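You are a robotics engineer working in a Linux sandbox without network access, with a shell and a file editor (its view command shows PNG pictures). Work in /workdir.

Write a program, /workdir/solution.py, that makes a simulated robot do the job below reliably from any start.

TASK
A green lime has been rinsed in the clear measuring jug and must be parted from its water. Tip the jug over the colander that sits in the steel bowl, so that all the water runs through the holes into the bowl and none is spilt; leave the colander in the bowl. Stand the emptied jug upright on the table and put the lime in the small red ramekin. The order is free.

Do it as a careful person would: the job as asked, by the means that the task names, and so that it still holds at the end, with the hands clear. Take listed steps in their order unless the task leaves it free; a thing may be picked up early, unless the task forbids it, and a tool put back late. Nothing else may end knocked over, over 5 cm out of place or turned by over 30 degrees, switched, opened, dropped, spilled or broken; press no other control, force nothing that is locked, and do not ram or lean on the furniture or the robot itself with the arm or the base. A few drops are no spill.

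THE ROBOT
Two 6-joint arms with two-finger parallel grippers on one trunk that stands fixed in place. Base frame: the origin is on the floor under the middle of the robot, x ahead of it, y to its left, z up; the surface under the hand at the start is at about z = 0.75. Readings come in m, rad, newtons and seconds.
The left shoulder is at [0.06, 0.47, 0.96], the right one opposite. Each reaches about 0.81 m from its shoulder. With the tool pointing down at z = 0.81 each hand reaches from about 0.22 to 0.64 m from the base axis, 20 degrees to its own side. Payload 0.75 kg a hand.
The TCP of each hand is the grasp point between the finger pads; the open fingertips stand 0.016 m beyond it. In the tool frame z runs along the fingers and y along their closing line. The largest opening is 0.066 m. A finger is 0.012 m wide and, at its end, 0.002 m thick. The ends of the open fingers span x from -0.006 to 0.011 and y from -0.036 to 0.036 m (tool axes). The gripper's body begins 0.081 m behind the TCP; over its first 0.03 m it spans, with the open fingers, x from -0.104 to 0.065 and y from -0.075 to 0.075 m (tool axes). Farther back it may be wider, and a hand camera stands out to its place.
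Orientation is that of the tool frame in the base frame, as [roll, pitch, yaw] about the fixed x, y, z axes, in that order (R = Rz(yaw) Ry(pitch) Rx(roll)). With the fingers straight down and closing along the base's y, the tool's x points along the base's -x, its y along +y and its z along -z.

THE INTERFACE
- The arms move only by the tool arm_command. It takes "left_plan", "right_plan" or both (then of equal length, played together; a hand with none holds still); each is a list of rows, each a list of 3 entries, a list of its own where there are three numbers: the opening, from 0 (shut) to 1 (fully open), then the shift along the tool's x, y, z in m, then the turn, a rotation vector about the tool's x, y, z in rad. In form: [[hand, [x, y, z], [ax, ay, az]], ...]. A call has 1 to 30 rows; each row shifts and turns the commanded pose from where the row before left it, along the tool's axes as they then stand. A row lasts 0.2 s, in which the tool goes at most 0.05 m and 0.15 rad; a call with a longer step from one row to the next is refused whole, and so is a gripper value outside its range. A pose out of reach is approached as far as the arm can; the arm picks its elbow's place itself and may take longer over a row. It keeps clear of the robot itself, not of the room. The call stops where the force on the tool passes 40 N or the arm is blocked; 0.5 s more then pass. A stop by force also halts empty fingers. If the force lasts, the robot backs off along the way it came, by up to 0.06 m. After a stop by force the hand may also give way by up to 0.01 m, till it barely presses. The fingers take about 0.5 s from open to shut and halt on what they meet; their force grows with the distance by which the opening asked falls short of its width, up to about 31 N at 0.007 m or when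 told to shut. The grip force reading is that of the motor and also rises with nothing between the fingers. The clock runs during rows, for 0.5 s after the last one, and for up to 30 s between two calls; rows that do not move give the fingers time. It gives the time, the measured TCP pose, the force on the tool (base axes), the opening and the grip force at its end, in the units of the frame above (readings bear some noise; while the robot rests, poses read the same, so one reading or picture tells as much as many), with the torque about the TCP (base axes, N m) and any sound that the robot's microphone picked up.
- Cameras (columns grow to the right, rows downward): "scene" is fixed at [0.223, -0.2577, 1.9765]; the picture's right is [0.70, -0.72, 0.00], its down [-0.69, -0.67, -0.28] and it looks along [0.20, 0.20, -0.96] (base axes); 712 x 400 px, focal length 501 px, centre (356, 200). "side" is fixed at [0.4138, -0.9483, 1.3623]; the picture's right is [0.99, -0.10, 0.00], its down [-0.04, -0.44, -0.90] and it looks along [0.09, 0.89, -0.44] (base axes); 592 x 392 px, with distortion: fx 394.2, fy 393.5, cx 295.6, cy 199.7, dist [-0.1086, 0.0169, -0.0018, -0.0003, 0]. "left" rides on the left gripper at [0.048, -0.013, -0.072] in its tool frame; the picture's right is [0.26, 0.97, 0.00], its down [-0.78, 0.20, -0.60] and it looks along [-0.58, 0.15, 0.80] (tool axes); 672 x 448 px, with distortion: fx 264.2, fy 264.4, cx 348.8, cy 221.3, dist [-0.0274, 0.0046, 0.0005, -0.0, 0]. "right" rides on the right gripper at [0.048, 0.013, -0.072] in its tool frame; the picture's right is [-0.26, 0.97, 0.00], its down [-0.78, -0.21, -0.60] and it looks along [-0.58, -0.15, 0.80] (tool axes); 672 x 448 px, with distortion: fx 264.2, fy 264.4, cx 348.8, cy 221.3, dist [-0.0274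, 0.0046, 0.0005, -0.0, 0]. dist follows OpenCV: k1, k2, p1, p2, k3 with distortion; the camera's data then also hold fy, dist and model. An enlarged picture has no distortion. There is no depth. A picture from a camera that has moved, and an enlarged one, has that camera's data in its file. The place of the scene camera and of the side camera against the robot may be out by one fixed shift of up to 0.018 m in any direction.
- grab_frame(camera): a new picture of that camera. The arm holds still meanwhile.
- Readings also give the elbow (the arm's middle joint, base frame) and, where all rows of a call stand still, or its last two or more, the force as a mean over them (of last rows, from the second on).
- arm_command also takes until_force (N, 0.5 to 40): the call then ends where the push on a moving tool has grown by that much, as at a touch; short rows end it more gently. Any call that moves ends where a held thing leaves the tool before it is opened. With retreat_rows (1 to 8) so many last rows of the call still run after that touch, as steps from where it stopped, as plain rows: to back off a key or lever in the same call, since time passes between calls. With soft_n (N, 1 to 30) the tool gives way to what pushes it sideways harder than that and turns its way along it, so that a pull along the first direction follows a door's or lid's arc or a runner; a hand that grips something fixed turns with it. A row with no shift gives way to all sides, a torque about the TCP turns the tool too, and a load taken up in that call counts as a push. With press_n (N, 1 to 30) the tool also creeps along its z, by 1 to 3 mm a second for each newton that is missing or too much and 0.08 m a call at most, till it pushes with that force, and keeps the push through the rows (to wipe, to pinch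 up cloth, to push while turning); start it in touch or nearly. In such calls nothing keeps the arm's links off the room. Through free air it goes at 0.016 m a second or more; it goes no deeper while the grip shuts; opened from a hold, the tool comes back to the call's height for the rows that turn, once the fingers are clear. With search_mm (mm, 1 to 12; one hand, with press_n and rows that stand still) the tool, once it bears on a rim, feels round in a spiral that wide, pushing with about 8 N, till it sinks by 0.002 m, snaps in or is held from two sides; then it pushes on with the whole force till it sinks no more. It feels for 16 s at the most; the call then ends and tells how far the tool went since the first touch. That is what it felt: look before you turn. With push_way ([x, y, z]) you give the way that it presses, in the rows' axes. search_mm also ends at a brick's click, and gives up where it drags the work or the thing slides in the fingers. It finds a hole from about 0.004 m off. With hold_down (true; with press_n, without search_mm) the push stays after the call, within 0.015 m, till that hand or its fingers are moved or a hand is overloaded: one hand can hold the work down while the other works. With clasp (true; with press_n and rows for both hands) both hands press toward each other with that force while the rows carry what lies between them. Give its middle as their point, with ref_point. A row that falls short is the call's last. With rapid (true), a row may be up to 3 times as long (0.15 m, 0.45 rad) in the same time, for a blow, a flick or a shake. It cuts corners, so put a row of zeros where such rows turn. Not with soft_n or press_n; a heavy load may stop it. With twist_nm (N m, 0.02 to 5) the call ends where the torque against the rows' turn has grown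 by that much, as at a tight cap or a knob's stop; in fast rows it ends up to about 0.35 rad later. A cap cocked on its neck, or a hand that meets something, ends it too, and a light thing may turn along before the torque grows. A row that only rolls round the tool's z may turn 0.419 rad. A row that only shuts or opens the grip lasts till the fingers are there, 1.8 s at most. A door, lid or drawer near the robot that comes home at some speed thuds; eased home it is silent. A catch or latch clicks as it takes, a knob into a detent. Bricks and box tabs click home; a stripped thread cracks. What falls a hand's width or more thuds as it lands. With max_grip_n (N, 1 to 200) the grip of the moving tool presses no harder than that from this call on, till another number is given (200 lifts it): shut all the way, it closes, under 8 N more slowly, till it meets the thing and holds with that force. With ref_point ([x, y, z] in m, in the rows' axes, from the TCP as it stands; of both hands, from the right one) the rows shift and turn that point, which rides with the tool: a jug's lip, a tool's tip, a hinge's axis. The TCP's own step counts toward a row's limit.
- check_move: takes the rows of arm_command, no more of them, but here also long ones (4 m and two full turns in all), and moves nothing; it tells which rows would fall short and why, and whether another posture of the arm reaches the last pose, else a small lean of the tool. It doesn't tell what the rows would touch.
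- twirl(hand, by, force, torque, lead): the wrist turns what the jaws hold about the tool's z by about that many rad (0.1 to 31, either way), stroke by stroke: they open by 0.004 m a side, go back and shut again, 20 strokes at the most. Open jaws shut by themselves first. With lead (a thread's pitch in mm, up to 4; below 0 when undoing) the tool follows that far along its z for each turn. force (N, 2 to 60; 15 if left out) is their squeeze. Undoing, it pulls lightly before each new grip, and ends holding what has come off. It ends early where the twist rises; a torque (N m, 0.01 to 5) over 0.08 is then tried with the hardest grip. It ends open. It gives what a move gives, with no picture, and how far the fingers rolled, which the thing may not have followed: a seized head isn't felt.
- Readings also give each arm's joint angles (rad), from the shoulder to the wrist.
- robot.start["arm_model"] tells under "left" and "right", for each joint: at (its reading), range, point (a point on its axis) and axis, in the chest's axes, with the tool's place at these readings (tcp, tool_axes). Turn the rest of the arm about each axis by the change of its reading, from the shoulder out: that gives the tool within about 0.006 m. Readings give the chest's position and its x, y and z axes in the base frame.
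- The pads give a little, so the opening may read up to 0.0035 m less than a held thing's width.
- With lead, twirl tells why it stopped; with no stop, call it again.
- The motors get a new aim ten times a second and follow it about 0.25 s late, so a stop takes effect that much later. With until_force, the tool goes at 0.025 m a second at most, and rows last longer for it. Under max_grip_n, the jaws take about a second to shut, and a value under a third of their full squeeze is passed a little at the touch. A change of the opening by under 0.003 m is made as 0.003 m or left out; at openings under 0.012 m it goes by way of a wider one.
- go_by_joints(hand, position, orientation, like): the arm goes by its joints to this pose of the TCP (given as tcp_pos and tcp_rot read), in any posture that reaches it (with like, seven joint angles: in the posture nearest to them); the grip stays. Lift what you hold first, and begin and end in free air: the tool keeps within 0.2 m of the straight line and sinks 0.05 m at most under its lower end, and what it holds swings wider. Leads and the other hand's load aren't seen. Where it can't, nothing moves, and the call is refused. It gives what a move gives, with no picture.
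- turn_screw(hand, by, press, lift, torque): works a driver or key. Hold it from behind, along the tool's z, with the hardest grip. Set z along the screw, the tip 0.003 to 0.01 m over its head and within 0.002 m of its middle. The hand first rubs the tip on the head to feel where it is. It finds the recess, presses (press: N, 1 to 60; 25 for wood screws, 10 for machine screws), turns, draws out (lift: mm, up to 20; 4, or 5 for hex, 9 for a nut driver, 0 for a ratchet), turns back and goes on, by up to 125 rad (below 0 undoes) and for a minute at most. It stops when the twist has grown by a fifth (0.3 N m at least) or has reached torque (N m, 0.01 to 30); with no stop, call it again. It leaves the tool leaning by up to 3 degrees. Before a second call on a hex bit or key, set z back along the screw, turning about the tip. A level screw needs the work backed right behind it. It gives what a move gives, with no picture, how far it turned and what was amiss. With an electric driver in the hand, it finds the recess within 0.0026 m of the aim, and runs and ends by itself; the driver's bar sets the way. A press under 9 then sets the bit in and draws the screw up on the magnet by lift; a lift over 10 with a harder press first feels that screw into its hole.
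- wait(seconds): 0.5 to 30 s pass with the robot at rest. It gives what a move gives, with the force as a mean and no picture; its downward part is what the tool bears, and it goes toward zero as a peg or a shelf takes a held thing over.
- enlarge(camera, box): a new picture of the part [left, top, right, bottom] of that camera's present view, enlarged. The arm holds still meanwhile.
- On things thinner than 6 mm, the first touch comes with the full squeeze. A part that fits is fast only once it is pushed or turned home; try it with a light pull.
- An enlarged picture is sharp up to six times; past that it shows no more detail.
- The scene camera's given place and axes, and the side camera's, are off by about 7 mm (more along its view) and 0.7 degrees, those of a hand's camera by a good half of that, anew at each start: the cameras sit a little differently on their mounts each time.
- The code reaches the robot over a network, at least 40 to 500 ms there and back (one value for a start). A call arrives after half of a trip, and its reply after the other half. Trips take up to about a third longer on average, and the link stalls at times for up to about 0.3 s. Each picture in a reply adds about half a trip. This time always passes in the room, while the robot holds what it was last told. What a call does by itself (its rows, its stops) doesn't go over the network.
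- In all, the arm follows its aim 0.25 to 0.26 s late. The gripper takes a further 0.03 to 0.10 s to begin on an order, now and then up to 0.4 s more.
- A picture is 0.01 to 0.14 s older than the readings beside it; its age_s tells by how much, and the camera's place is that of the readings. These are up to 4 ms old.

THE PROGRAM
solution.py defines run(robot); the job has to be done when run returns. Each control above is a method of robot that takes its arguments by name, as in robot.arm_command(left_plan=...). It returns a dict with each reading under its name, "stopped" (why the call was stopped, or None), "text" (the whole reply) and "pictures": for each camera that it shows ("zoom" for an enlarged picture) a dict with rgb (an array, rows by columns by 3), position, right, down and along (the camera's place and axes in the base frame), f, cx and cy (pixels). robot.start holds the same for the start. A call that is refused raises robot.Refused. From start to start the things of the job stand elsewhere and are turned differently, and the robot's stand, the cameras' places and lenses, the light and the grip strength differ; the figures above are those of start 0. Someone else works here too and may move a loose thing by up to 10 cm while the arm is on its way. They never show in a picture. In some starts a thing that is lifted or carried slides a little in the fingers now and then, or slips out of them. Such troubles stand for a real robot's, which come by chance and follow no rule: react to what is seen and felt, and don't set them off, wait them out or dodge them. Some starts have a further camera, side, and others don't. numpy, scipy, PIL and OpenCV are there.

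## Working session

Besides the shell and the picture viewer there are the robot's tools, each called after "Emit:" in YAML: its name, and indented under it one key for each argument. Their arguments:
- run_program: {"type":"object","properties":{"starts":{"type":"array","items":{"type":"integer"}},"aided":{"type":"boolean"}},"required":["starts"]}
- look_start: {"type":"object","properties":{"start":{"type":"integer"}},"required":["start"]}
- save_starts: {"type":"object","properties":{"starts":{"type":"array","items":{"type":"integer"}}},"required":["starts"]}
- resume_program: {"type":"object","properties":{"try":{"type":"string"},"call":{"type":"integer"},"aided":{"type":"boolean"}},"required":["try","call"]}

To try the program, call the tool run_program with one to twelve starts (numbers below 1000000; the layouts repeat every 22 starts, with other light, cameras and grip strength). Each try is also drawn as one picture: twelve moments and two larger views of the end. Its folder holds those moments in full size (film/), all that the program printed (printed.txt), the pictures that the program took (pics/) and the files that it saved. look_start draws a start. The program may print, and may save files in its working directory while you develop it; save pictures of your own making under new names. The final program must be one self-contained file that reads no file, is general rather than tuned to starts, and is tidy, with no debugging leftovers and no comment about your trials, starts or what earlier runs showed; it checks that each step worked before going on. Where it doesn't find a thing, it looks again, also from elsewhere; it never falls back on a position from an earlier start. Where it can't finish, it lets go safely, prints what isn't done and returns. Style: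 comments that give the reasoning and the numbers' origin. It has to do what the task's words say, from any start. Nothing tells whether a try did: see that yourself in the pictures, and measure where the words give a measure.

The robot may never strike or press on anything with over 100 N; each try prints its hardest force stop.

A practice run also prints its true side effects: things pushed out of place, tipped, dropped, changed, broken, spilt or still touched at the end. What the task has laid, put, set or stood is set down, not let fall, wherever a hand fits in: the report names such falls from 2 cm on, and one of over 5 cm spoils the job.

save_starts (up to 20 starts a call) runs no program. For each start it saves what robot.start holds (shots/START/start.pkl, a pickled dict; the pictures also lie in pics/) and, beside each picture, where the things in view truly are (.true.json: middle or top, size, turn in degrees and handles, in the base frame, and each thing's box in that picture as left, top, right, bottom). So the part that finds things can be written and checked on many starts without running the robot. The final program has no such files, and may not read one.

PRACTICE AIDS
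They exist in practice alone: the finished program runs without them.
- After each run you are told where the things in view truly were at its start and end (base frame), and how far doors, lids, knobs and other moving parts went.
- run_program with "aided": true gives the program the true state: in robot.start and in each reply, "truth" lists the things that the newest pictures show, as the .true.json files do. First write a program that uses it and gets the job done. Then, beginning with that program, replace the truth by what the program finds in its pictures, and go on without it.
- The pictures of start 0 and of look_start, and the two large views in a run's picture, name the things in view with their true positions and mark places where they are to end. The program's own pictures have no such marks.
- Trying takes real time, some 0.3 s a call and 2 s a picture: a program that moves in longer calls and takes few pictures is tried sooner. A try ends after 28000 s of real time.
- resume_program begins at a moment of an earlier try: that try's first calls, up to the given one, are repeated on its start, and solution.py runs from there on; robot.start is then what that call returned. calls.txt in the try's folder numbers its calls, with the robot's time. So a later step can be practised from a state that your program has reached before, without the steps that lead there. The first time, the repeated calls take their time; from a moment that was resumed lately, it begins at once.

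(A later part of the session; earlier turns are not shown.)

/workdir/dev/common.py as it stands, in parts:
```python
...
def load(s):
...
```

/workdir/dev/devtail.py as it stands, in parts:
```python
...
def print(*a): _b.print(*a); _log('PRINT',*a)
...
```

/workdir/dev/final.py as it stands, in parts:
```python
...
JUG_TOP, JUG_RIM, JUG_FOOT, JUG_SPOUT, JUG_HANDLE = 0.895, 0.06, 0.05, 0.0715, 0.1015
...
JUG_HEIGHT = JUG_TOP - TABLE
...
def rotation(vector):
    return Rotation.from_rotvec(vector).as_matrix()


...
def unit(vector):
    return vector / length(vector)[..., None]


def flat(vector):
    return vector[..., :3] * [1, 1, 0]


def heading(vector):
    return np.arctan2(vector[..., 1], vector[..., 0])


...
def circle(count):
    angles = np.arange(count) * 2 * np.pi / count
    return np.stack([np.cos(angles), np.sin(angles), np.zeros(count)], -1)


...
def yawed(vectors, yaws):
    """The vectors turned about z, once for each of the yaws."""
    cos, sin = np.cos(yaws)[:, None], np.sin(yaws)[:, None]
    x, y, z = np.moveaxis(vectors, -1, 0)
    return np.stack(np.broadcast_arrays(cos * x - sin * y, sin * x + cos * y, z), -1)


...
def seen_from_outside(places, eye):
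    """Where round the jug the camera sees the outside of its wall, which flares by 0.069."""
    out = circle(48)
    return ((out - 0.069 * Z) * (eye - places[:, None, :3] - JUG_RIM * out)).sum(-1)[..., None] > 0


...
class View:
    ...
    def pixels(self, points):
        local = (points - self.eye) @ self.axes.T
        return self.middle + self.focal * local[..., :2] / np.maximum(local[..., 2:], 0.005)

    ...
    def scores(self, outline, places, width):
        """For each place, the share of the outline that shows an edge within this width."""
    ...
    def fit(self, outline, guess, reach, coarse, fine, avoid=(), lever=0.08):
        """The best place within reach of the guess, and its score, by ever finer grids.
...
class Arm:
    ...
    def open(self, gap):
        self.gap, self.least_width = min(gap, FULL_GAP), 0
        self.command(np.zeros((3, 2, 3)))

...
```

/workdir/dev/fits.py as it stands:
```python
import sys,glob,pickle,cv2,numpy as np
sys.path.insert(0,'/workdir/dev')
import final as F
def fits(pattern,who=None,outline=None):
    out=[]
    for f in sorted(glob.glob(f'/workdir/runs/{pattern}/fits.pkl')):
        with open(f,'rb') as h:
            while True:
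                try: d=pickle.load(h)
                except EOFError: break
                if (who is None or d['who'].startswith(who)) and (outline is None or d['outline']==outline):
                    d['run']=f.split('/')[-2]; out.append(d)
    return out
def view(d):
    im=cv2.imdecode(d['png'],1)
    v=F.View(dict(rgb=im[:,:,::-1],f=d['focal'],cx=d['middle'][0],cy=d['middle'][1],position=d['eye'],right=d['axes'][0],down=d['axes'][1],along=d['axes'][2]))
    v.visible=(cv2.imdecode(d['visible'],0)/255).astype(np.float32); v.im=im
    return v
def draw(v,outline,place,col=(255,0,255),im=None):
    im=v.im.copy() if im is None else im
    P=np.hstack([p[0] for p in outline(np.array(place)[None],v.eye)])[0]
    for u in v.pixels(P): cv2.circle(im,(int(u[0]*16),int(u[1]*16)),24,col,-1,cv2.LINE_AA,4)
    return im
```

```bash
cd /workdir && cat >> dev/fits.py <<'EOF'
def views(kind,pattern='01[89]_*'):
    out=[]
    for f in sorted(glob.glob(f'/workdir/runs/{pattern}/views.pkl')):
        with open(f,'rb') as h:
            while True:
                try: d=pickle.load(h)
                except EOFError: break
                if d['kind']==kind: d['run']=f.split('/')[-2]; out.append(d)
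    return out
def true_jug(d):
    T=d['truth']['measuring jug']; yaw=np.radians(T['yaw'])
    return np.array(T['centre'],float)-0.015*F.rotation(yaw*F.Z)@F.X+0.073*F.Z, (yaw+2*np.pi)%(2*np.pi)-np.pi
def crop(v,c,r,size=300,im=None):
    im=v.im if im is None else im
    u=v.pixels(np.array(c)); h=r*v.focal/((c-v.eye)@v.axes[2]); k=size/(2*h)
    return cv2.warpAffine(im,np.array([[k,0,size/2-k*u[0]],[0,k,size/2-k*u[1]]]),(size,size),flags=cv2.INTER_CUBIC)
def sheet(tiles,cols,out='/tmp/m.png'):
    tiles=list(tiles)+[np.zeros_like(tiles[0])]*(-len(tiles)%cols)
    cv2.imwrite(out,np.vstack([np.hstack(tiles[i:i+cols]) for i in range(0,len(tiles),cols)]))
def label(im,t):
    cv2.putText(im,t,(3,14),0,0.45,(0,255,255),1,cv2.LINE_AA); return im
EOF
cd dev && python - <<'EOF'
from fits import *
for kind,r,out in(('zoom',0.13,'/tmp/a.png'),('close',0.11,'/tmp/b.png')):
    sheet([label(crop(view(d),true_jug(d)[0]-[0,0,0.05 if kind=='zoom' else 0.02],r,300),d['run']) for d in views(kind)],6,out)
EOF
```

```text
(no output)
```

View /tmp/a.png

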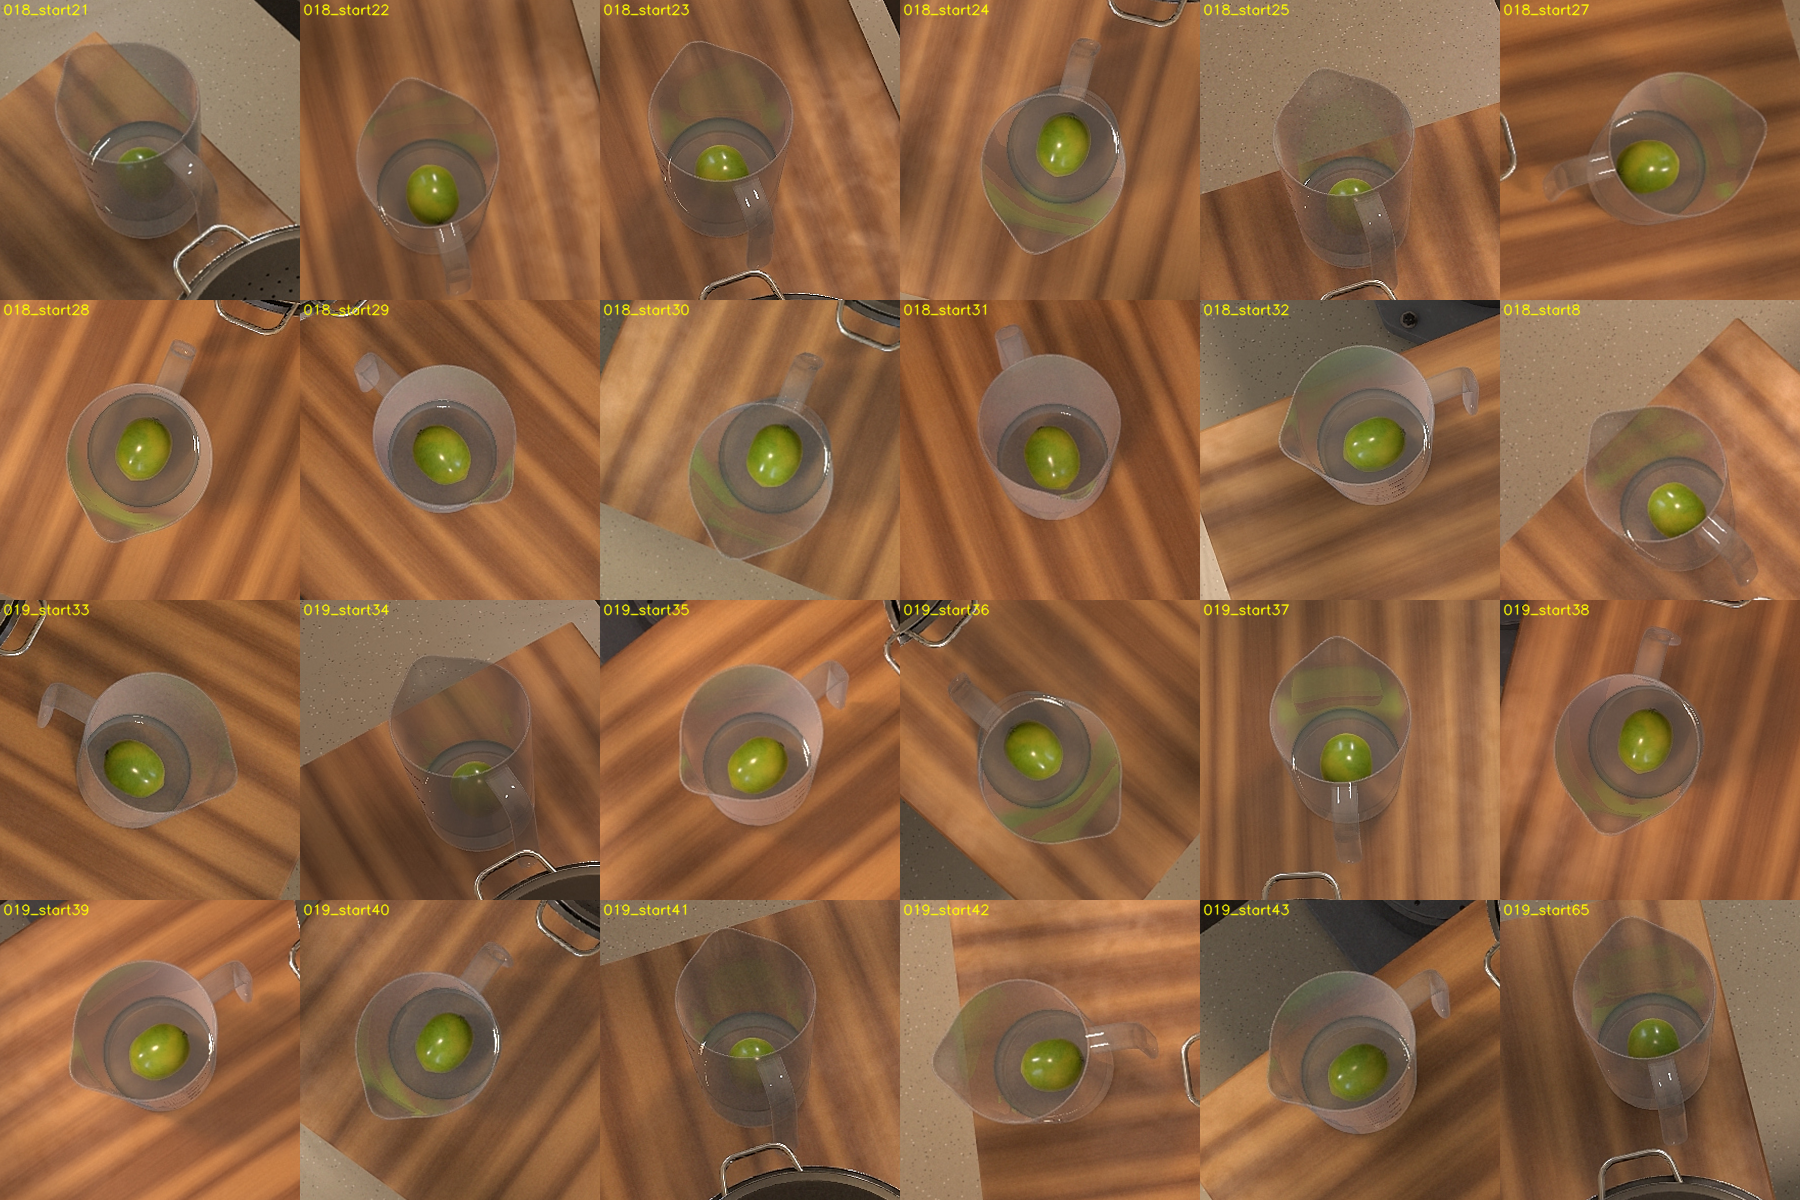

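View /tmp/b.png

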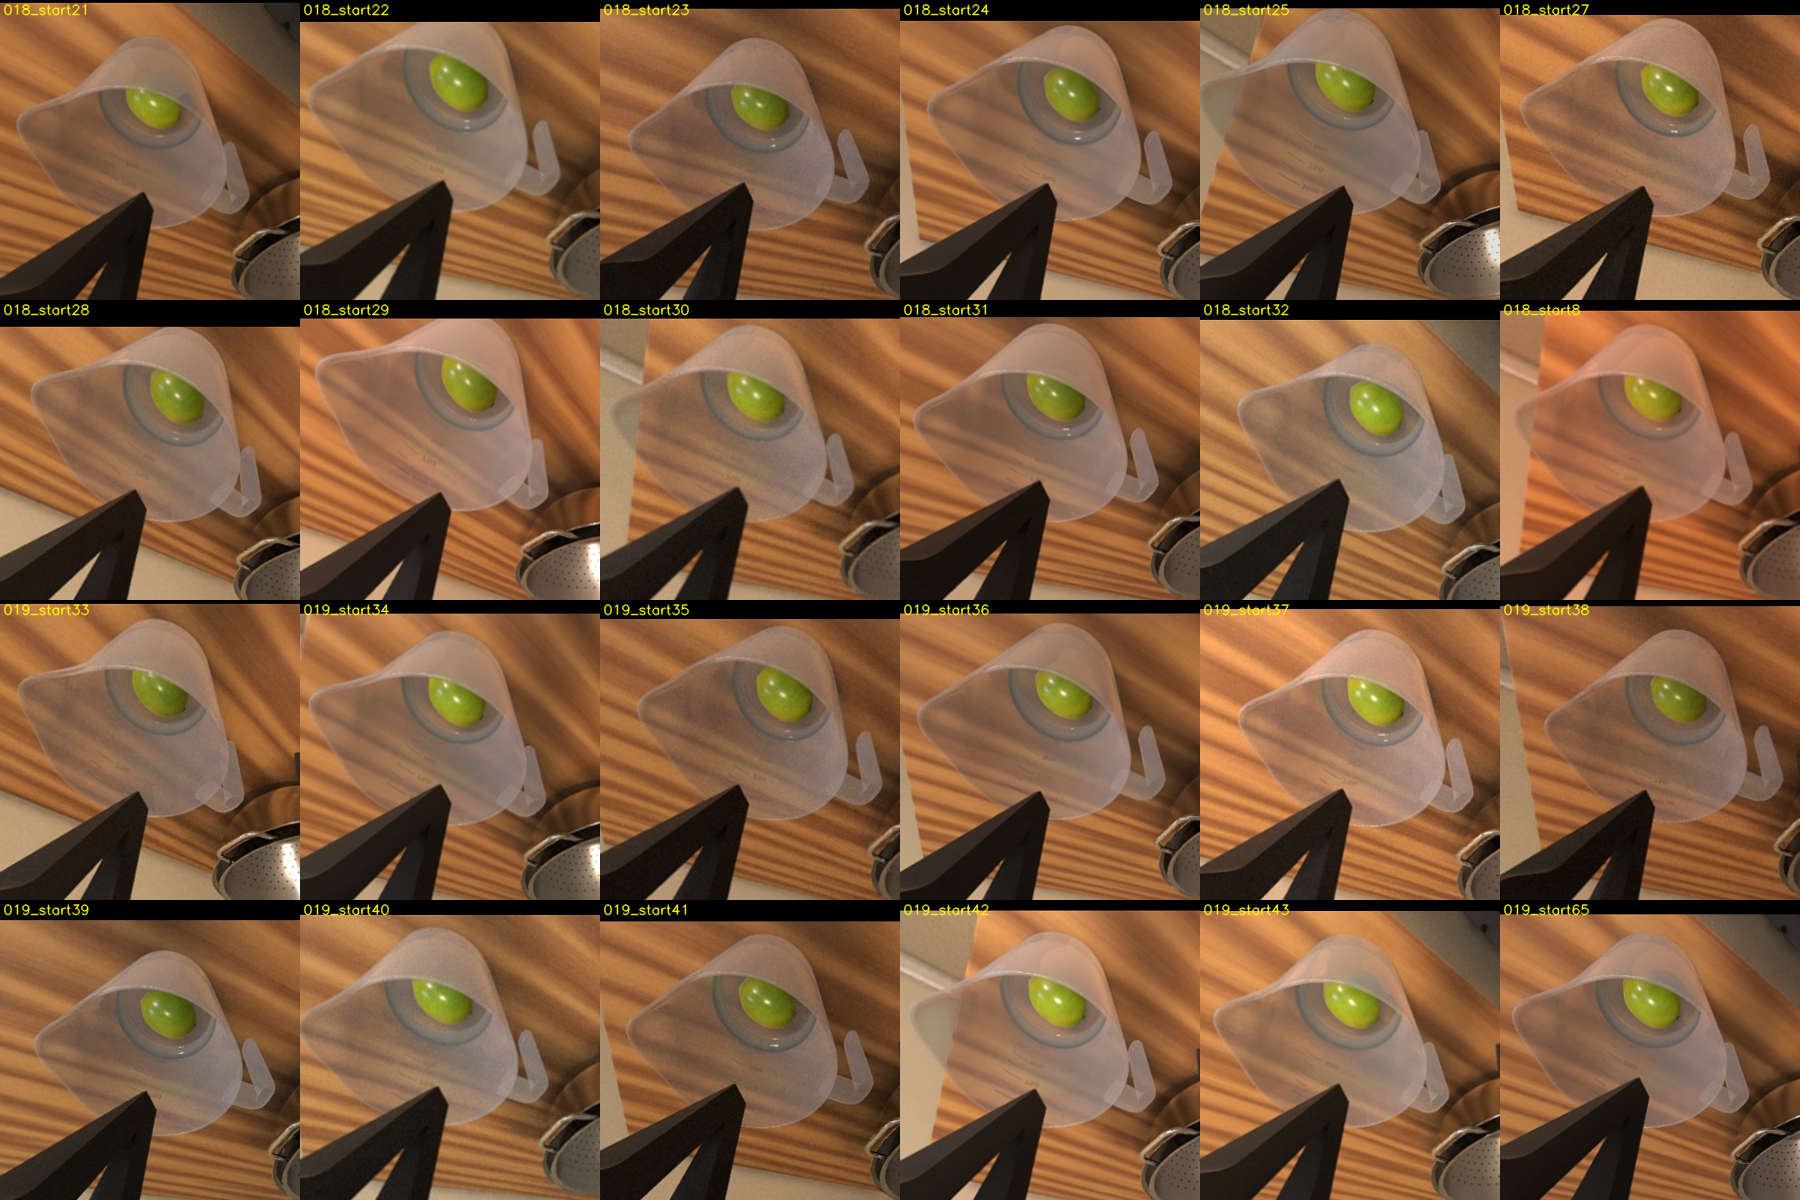

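```bash
cd /workdir/dev && cat > t17.py <<'EOF'
from fits import *
np.set_printoptions(precision=2,suppress=True,linewidth=200)
def wrap(a): return (a+np.pi)%(2*np.pi)-np.pi
def ev(verbose=True):
    rows=[]
    for o,z,dn,ne,cl,se in zip(*[views(k) for k in('over','zoom','down','near','close','search')]):
        c,yaw=true_jug(o); v=view(o); T=o['truth']
        b=v.fit(F.bowl_outline,np.r_[c[:2]+[0.04,0.28],F.BOWL_TOP],[0.06,0.06,0],0.006,0.003)[0]; off=F.flat(b-c)-[0.04,0.28,0]
        av=[(b,0.16),(np.array(T['ramekin']['centre'])+off,0.09)]
        g,s=v.fit(F.full_jug_outline,[0.5,0,F.JUG_TOP],[0.35,0.55,0],0.008,0.004,av)
        g2,s2=v.fit(F.full_jug_outline,[0.5,0,F.JUG_TOP],[0.35,0.55,0],0.008,0.004,av+[(c+off,0.09)])
        vz=view(z); p,sz=vz.fit(F.full_jug_outline,c+off,[0.024,0.024,0],0.006,0.003)
        y=vz.fit(F.jug_outline,[*p,0],[0.003,0.003,0,np.pi],0.003,0.0015)[0][3]
        out=f"{o['run']:12} over {1000*(g-c-off)[:2]} {s:.2f}/{s2:.2f} zoom {1000*(p-c-off)[:2]} {sz:.2f} y{np.degrees(wrap(y-yaw)):4.0f}"
        for nm,d in(('down',dn),('near',ne),('close',cl)):
            w=view(d); p,s=w.fit(F.rim_outline,c,[0.06,0.06,0.012],0.006,0.0015)
            y=w.fit(F.jug_outline,[*p,0],[0,0,0,np.pi],0.003,0.0015)[0][3]
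            out+=f" | {nm} {np.round(1000*(p-c)).astype(int)} {s:.2f} y{np.degrees(wrap(y-yaw)):4.0f}"
        print(out)
if __name__=='__main__': ev()
EOF
time python t17.py
```

```text
018_start21  over [ -5. -14.] 0.19/0.10 zoom [ -3. -15.] 0.22 y 102 | down [17 -2  0] 0.46 y   7 | near [11 -3 -5] 0.54 y   6 | close [12  0  0] 0.40 y   7
018_start22  over [-3. -3.] 0.41/0.12 zoom [-3.  3.] 0.38 y  -0 | down [-3 -8 -7] 0.40 y  -1 | near [-11  -9   0] 0.44 y  -5 | close [ 0 -8 -9] 0.37 y   2
018_start23  over [ -1. -13.] 0.38/0.16 zoom [  0. -12.] 0.38 y   2 | down [12  2 -3] 0.44 y   4 | near [12  0 -3] 0.46 y   4 | close [8 3 1] 0.38 y   4
018_start24  over [-8.  0.] 0.44/0.13 zoom [-6.  0.] 0.46 y  -0 | down [ 0  6 -5] 0.45 y  -3 | near [ 0  8 -2] 0.49 y  -2 | close [-2  5 -3] 0.42 y  -0
018_start25  over [ 2. -5.] 0.20/0.16 zoom [ 0. -6.] 0.23 y   1 | down [ 14 -21  -3] 0.39 y   5 | near [  5 -17 -11] 0.54 y -38 | close [-57   8  12] 0.23 y -42
018_start27  over [  6. -12.] 0.46/0.15 zoom [  3. -12.] 0.46 y  -0 | down [-2  2 -7] 0.49 y  -1 | near [-2  3 -5] 0.56 y  -2 | close [ 0  0 -6] 0.43 y  -2
018_start28  over [-0.  2.] 0.49/0.16 zoom [0. 0.] 0.54 y  -0 | down [ -6  12 -13] 0.53 y  12 | near [-6  9 -3] 0.60 y   9 | close [ 3  5 -8] 0.31 y   1
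018_start29  over [-3.  7.] 0.50/0.20 zoom [0. 3.] 0.53 y   1 | down [ -3  -3 -11] 0.47 y   3 | near [-3  0 -8] 0.58 y   3 | close [ -2  -5 -10] 0.41 y   3
018_start30  over [ 0. -3.] 0.38/0.16 zoom [ 0. -3.] 0.44 y   1 | down [11 -8 -6] 0.41 y -60 | near [ 6 -6 -7] 0.53 y   6 | close [-62  24  15] 0.21 y -78
018_start31  over [-2. -1.] 0.54/0.13 zoom [0. 0.] 0.54 y   1 | down [ 3  0 -9] 0.46 y   7 | near [ 3 -3 -7] 0.49 y  15 | close [ 9 -3 -6] 0.37 y  11
018_start32  over [-14.  -1.] 0.34/0.13 zoom [-9.  0.] 0.30 y  -1 | down [ 9 17 -6] 0.52 y  -3 | near [ 6 14  4] 0.49 y   2 | close [0 9 4] 0.36 y  -7
018_start8   over [-1. -2.] 0.35/0.15 zoom [0. 0.] 0.37 y   1 | down [12 -9 -9] 0.43 y   2 | near [ 9 -8 -9] 0.51 y   3 | close [ 9 -3 -6] 0.37 y-107
019_start33  over [ 8. -6.] 0.49/0.14 zoom [ 6. -6.] 0.42 y   1 | down [ 6 -9 -6] 0.45 y  -1 | near [ 5 -3 -6] 0.65 y  -2 | close [ 6 -5 -7] 0.45 y  -1
019_start34  over [-6. -6.] 0.20/0.13 zoom [-9. -3.] 0.25 y  -1 | down [11 -6  0] 0.45 y   2 | near [ 9 -5 -3] 0.57 y   1 | close [ 9 -3 -2] 0.43 y   2
019_start35  over [-9.  1.] 0.50/0.23 zoom [-6.  3.] 0.48 y  -0 | down [-6 15 -5] 0.54 y   3 | near [-3 15  0] 0.53 y -56 | close [-3  9 -4] 0.47 y  -5
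019_start36  over [-8. -3.] 0.41/0.14 zoom [-6.  0.] 0.43 y  -0 | down [ 5 -2 -7] 0.45 y  -0 | near [ 6  0 -9] 0.52 y   7 | close [ 3 -3 -4] 0.44 y  -1
019_start37  over [ 3. -8.] 0.44/0.10 zoom [ 3. -6.] 0.42 y  -0 | down [-3 15 -4] 0.55 y  -0 | near [-2 12  0] 0.56 y -40 | close [-2  9  1] 0.45 y   2
019_start38  over [-10.  -9.] 0.42/0.14 zoom [-9. -9.] 0.45 y  -1 | down [-6 17 -3] 0.45 y  -2 | near [ 0 15 -5] 0.52 y -43 | close [ 0 11 -3] 0.45 y   1
019_start39  over [-6. -2.] 0.41/0.16 zoom [-3. -3.] 0.43 y   2 | down [14  5  4] 0.43 y   2 | near [12  6  3] 0.53 y   3 | close [8 8 6] 0.40 y  -0
019_start40  over [-4. -3.] 0.43/0.13 zoom [-3.  0.] 0.48 y  -0 | down [ 18 -17  -4] 0.39 y   8 | near [ 17 -17 -13] 0.43 y   8 | close [ 12 -12   0] 0.31 y   8
019_start41  over [-3. -5.] 0.31/0.14 zoom [-3. -6.] 0.31 y  -0 | down [ 5  6 -3] 0.49 y   2 | near [ 12   9 -10] 0.47 y   4 | close [ 6  3 -1] 0.42 y   2
019_start42  over [-11.  -6.] 0.30/0.11 zoom [-6. -3.] 0.31 y  -1 | down [11 -6  0] 0.43 y   1 | near [ 8 -5  0] 0.57 y -49 | close [-46  26  12] 0.21 y -79
019_start43  over [-8. -3.] 0.32/0.15 zoom [-6.  0.] 0.30 y  -2 | down [15 -3 -2] 0.48 y   7 | near [11 -6 -5] 0.50 y   6 | close [11 -2  0] 0.38 y   7
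019_start65  over [  1. -14.] 0.34/0.15 zoom [  0. -12.] 0.39 y   1 | down [14 -3  0] 0.47 y   7 | near [ 9 -6 -5] 0.45 y   7 | close [ 9 -2  0] 0.38 y   7
real	0m24.238s
user	0m22.263s
sys	0m2.750s
```

```bash
cd /workdir/dev && python - <<'EOF'
from fits import *
tiles=[]
for kind,runs in(('zoom',('start28','start29','start37')),('down',('start28','start35','start30'))):
  for d in views(kind):
    if not d['run'].endswith(runs): continue
    v=view(d); c,yaw=true_jug(d)
    p,s=v.fit(F.jug_outline,[*c,yaw],[0.024,0.024,0 if kind=='zoom' else 0.012,0.2],0.003,0.0008)
    # top view at rim plane, spout to the right
    xs=np.linspace(-0.125,0.1,600); G=np.stack(np.meshgrid(xs,-(xs+0.0125)),-1); P=np.dstack([G,np.zeros(G.shape[:2])])@F.rotation(p[3]*F.Z).T+p[:3]
    im=cv2.remap(v.im,v.pixels(P).astype(np.float32),None,cv2.INTER_CUBIC)
    im=cv2.convertScaleAbs(im,alpha=1.5,beta=-20)
    k=600/0.225; o=(0.125*k,300)
    for r in(0.06,0.07,0.08,0.1):
        for a in np.radians(np.arange(0,360,10)): cv2.circle(im,(int(o[0]+k*r*np.cos(a)),int(o[1]-k*r*np.sin(a))),1,(255,0,255),-1)
    tiles.append(label(im,d['run']+kind))
sheet(tiles,3)
EOF
```

```text
(no output)
```

View /tmp/m.png

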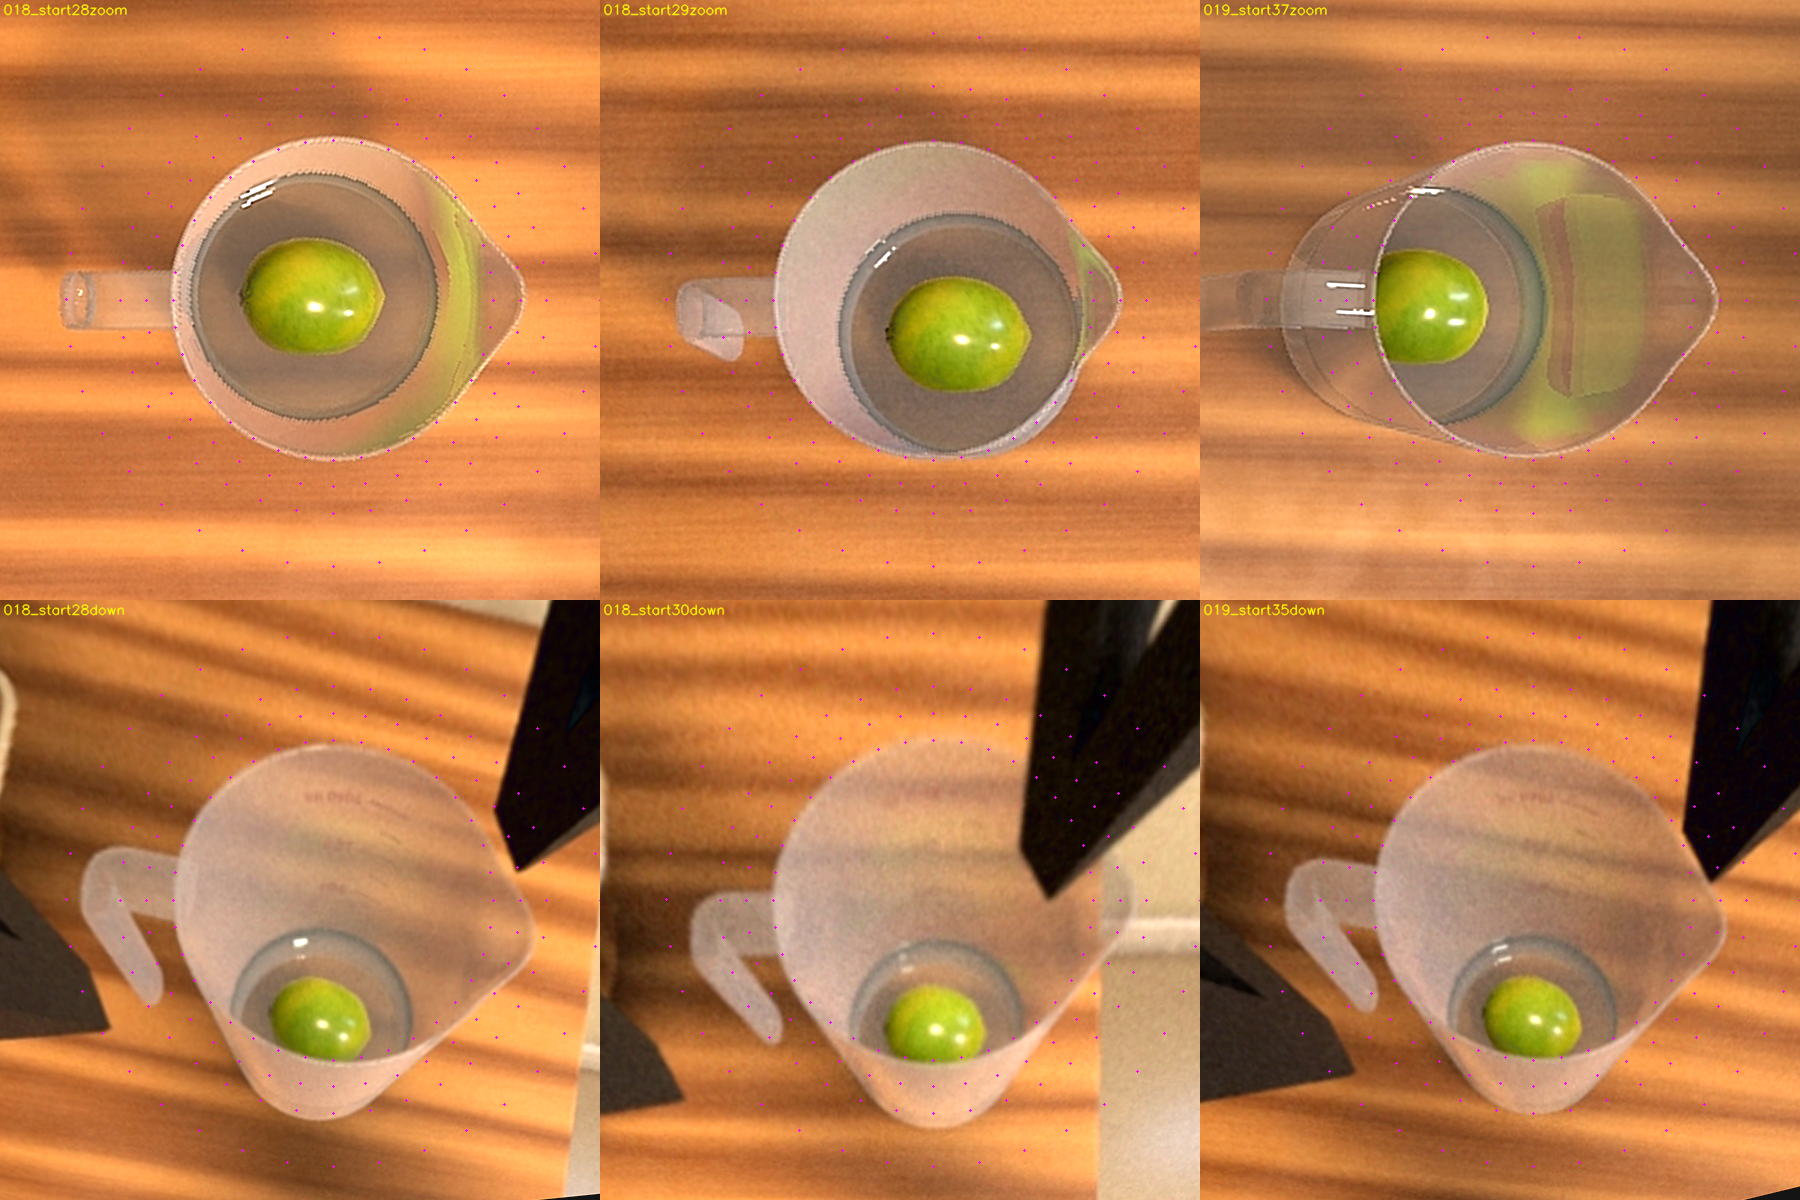

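```bash
cd /workdir/dev && cat > t18.py <<'EOF'
from fits import *
from final import X,Y,Z,unit,yawed,circle,length,heading,JUG_RIM,JUG_FOOT,JUG_HEIGHT,JUG_SPOUT
from scipy.optimize import minimize
def wrap(a): return (a+np.pi)%(2*np.pi)-np.pi
def mk_rim(amp=0.0115,wid=0.3,dz=0,R=JUG_RIM):
    def f(places,eye):
        out=circle(48); ang=wrap(heading(out)-places[:,3:4]); b=np.exp(-(ang/wid)**2)[...,None]
        yield places[:,None,:3]+(R+amp*b)*out+dz*b*Z,np.where(F.seen_from_outside(places,eye),-out,out),'grey',0.2
    return f
def mk_handle(zt=-0.012,ro=0.098,zb=-0.1,rb=0.098,w=0.0075,t=0.003,z0=-0.012):
    H=np.array([[-0.068,0,z0],[-0.078,0,(z0+zt)/2],[-ro+0.01,0,zt]]+[[-(ro+(rb-ro)*k),0,zt-0.012+(zb-zt+0.012)*k] for k in np.linspace(0,1,5)])
    def f(places,eye):
        yaws=places[:,3]; P=places[:,None,:3]+yawed(H,yaws)
        a=unit(np.cross(eye-P,yawed(np.gradient(H,axis=0),yaws))); half=t+w*abs((a*yawed(Y,yaws)).sum(-1,keepdims=True))
        for s in(-1,1): yield P+s*half*a,s*a,'grey',0.2
    return f
if __name__=='__main__':
    data=[]
    for k in('zoom','down','near','close'):
        for d in views(k)[::2]:
            v=view(d); c,yaw=true_jug(d); r=mk_rim()
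            p,s=v.fit(r,[*c,yaw],[0.024,0.024,0,0.2] if k=='zoom' else [0.018,0.018,0.012,0.2],0.003,0.00075,lever=0.04) if k!='zoom' else v.fit(r,[*c,yaw],[0.045,0.045,0,0],0.003,0.00075)
            data.append((k,v,p,s,yaw))
    for k in('zoom','down','near','close'): print(k,[(round(s,2),int(np.degrees(wrap(p[3]-y)))) for kk,v,p,s,y in data if kk==k])
    tot=lambda o:np.mean([v.scores(o,p[None],0.0015)[0] for k,v,p,s,y in data])
    for amp in(0.009,0.0115,0.014):
        print(amp,[[round(tot(mk_rim(amp,w,dz)),3) for dz in(-0.004,0)] for w in(0.2,0.26,0.32,0.38)])
    x=np.array([-0.012,0.098,-0.1,0.098,0.0075,0.003,-0.012]); best=tot(mk_handle(*x))
    for st in(0.004,0.002,0.001):
        for it in range(2):
            for i in range(len(x)):
                for sg in(-1,1):
                    while True:
                        y=x.copy(); y[i]+=sg*st*(0.3 if i in(4,5) else 1); s=tot(mk_handle(*y))
                        if s>best+1e-4: x,best=y,s
                        else: break
        print(x,best)
    tiles=[]
    for k,v,p,s,y in data[::4]:
        im=draw(v,mk_rim(),p); im=draw(v,mk_handle(*x),p,im=im); tiles.append(crop(v,p[:3]-[0,0,0.03],0.14,450,im))
    sheet(tiles,4)
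EOF
time python t18.py
```

```text
zoom [(np.float32(0.23), 0), (np.float32(0.51), 0), (np.float32(0.1), 0), (np.float32(0.54), 0), (np.float32(0.46), 0), (np.float32(0.17), 0), (np.float32(0.46), 0), (np.float32(0.38), 0), (np.float32(0.31), 0), (np.float32(0.43), 0), (np.float32(0.26), 0), (np.float32(0.17), 0)]
down [(np.float32(0.46), -1), (np.float32(0.41), 0), (np.float32(0.36), -17), (np.float32(0.49), -17), (np.float32(0.38), -12), (np.float32(0.45), 12), (np.float32(0.46), -5), (np.float32(0.46), -10), (np.float32(0.48), -4), (np.float32(0.43), -2), (np.float32(0.49), -6), (np.float32(0.45), -2)]
near [(np.float32(0.51), 6), (np.float32(0.44), 0), (np.float32(0.54), 5), (np.float32(0.56), 5), (np.float32(0.47), 6), (np.float32(0.45), -2), (np.float32(0.62), 0), (np.float32(0.47), -1), (np.float32(0.53), 4), (np.float32(0.49), -1), (np.float32(0.47), -2), (np.float32(0.46), 3)]
close [(np.float32(0.43), 4), (np.float32(0.51), 0), (np.float32(0.33), 1), (np.float32(0.43), 4), (np.float32(0.37), -5), (np.float32(0.38), -9), (np.float32(0.46), -2), (np.float32(0.47), -9), (np.float32(0.48), -3), (np.float32(0.51), -1), (np.float32(0.53), -2), (np.float32(0.41), 4)]
0.009 [[np.float32(0.404), np.float32(0.403)], [np.float32(0.415), np.float32(0.418)], [np.float32(0.44), np.float32(0.446)], [np.float32(0.44), np.float32(0.448)]]
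0.0115 [[np.float32(0.416), np.float32(0.426)], [np.float32(0.451), np.float32(0.468)], [np.float32(0.466), np.float32(0.482)], [np.float32(0.454), np.float32(0.46)]]
0.014 [[np.float32(0.434), np.float32(0.438)], [np.float32(0.477), np.float32(0.477)], [np.float32(0.471), np.float32(0.463)], [np.float32(0.438), np.float32(0.42)]]
[-0.024   0.102  -0.092   0.098   0.0087  0.003  -0.02  ] 0.28927293
[-0.024   0.102  -0.096   0.096   0.0093  0.003  -0.02  ] 0.29494584
[-0.024  0.102 -0.096  0.096  0.009  0.003 -0.02 ] 0.2962385
real	0m22.055s
user	0m20.467s
sys	0m2.010s
```

View /tmp/m.png

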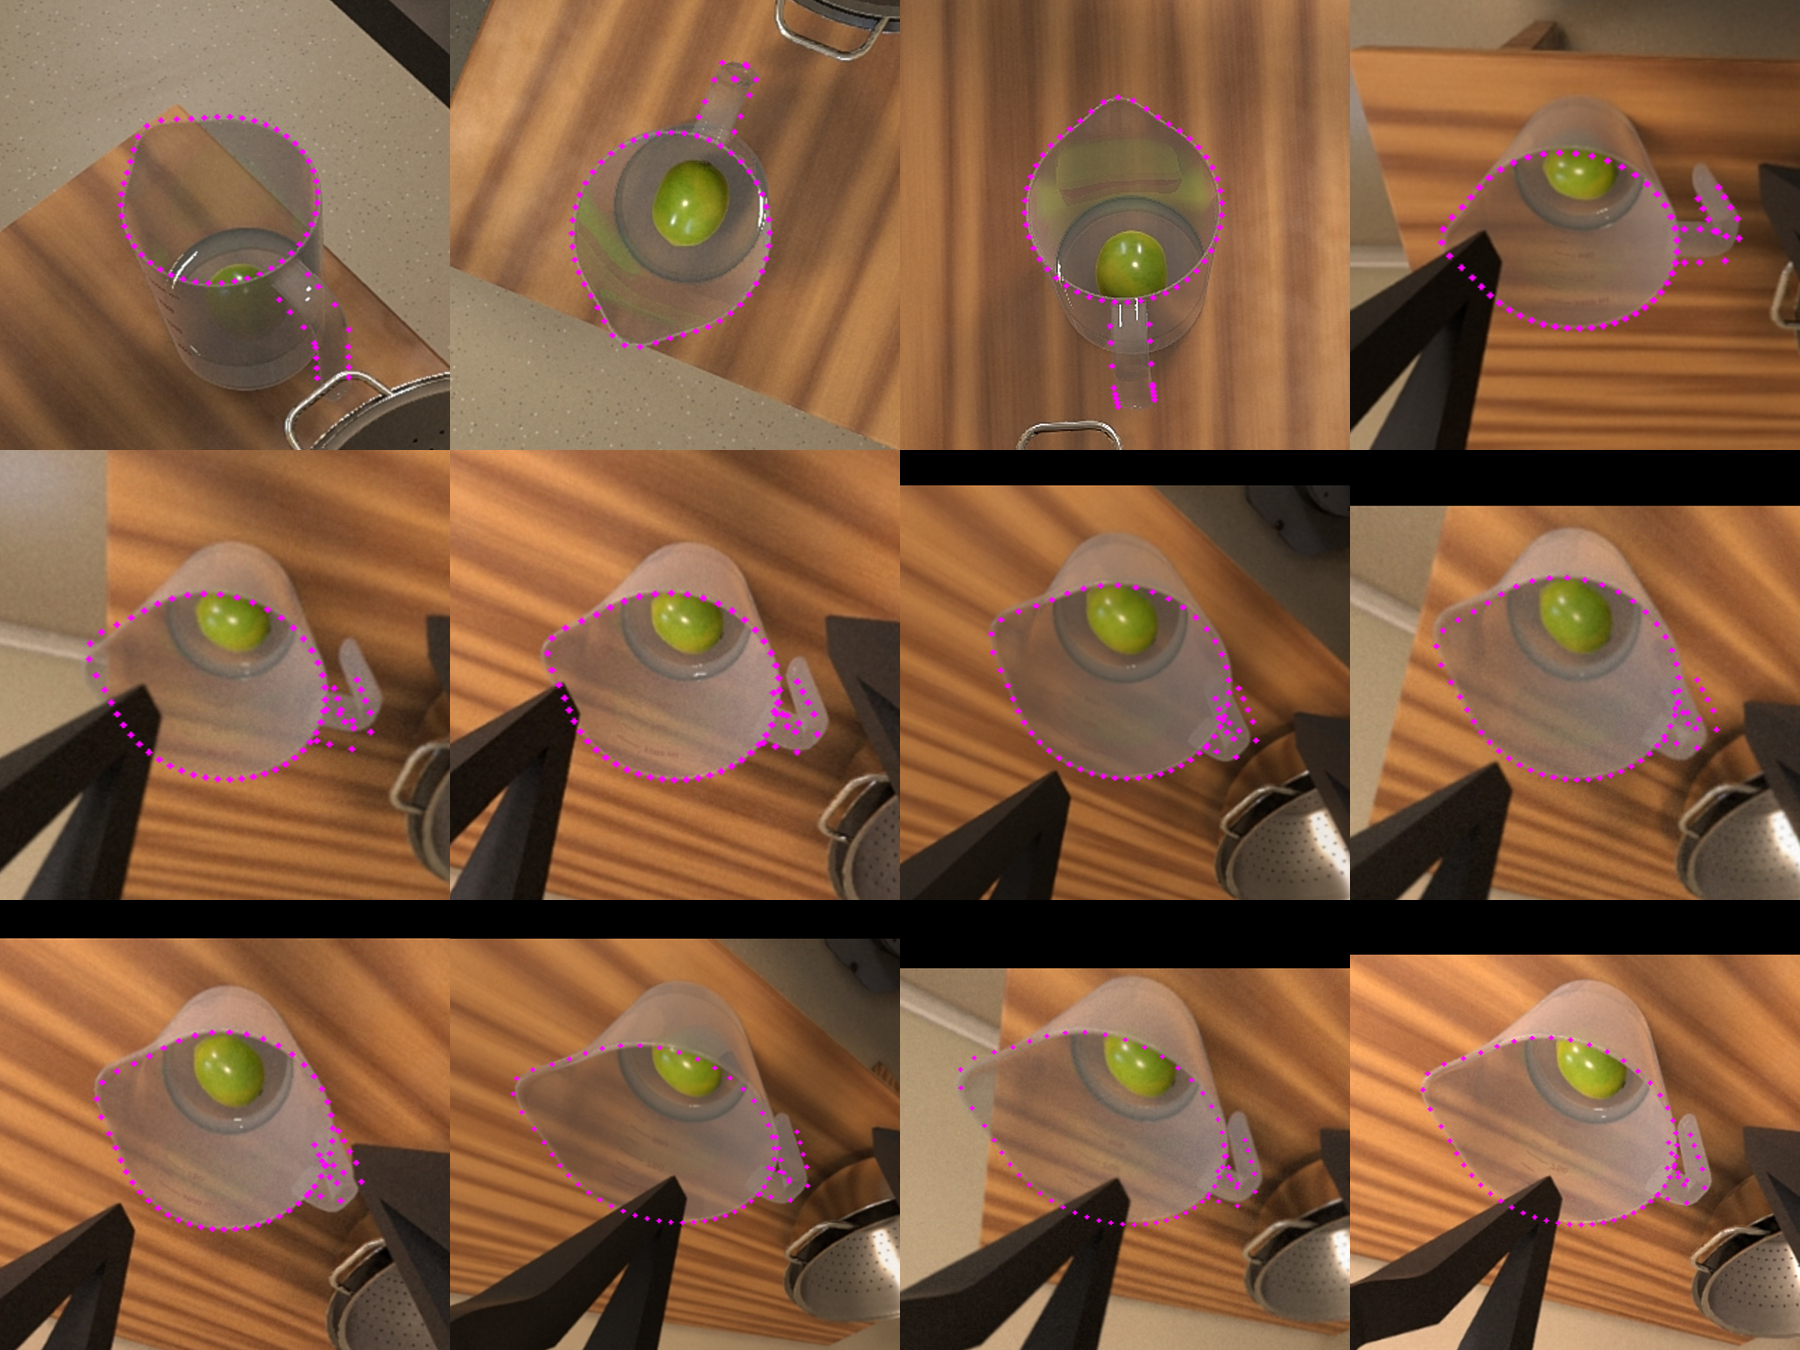

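```bash
cd /workdir/dev && cat > t19.py <<'EOF'
from t18 import *
data=[]
for d in views('zoom'):
    v=view(d); c,yaw=true_jug(d)
    p,s=v.fit(F.full_jug_outline,c,[0.045,0.045,0],0.006,0.003)
    p,s=v.fit(mk_rim(0.012,0.3),[*p,yaw],[0.009,0.009,0,0],0.003,0.0005); data.append((v,p,s))
tot=lambda o:np.mean([v.scores(o,p[None],0.0015)[0] for v,p,s in data])
for amp in(0.011,0.012,0.013): print(amp,[[round(float(tot(mk_rim(amp,w,0,R))),3) for R in(0.059,0.06,0.061)] for w in(0.26,0.3,0.34)])
x=np.array([-0.016,0.098,-0.1,0.098,0.0075,0.003,-0.016]); best=tot(mk_handle(*x))
for st in(0.004,0.002,0.001):
    for it in range(2):
        for i in range(len(x)):
            for sg in(-1,1):
                while True:
                    y=x.copy(); y[i]+=sg*st*(0.3 if i in(4,5) else 1); s=tot(mk_handle(*y))
                    if s>best+1e-4: x,best=y,s
                    else: break
    print(x,best)
tiles=[]
for v,p,s in data:
    im=draw(v,mk_handle(*x),p); h=p[:3]+F.rotation(p[3]*Z)@[-0.085,0,-0.05]; tiles.append(cv2.convertScaleAbs(crop(v,h,0.05,300,im),alpha=1.4))
sheet(tiles,6)
EOF
time python t19.py
```

```text
0.011 [[0.282, 0.387, 0.373], [0.321, 0.414, 0.377], [0.353, 0.42, 0.364]]
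0.012 [[0.305, 0.405, 0.376], [0.349, 0.425, 0.372], [0.374, 0.423, 0.351]]
0.013 [[0.325, 0.412, 0.371], [0.366, 0.424, 0.359], [0.382, 0.414, 0.33]]
[-0.016   0.098  -0.08    0.098   0.0087  0.003  -0.012 ] 0.56157225
[-0.014   0.098  -0.09    0.096   0.0087  0.003  -0.012 ] 0.5888548
[-0.015   0.097  -0.091   0.096   0.0084  0.0036 -0.012 ] 0.5964587
real	0m6.806s
user	0m6.570s
sys	0m0.219s
```

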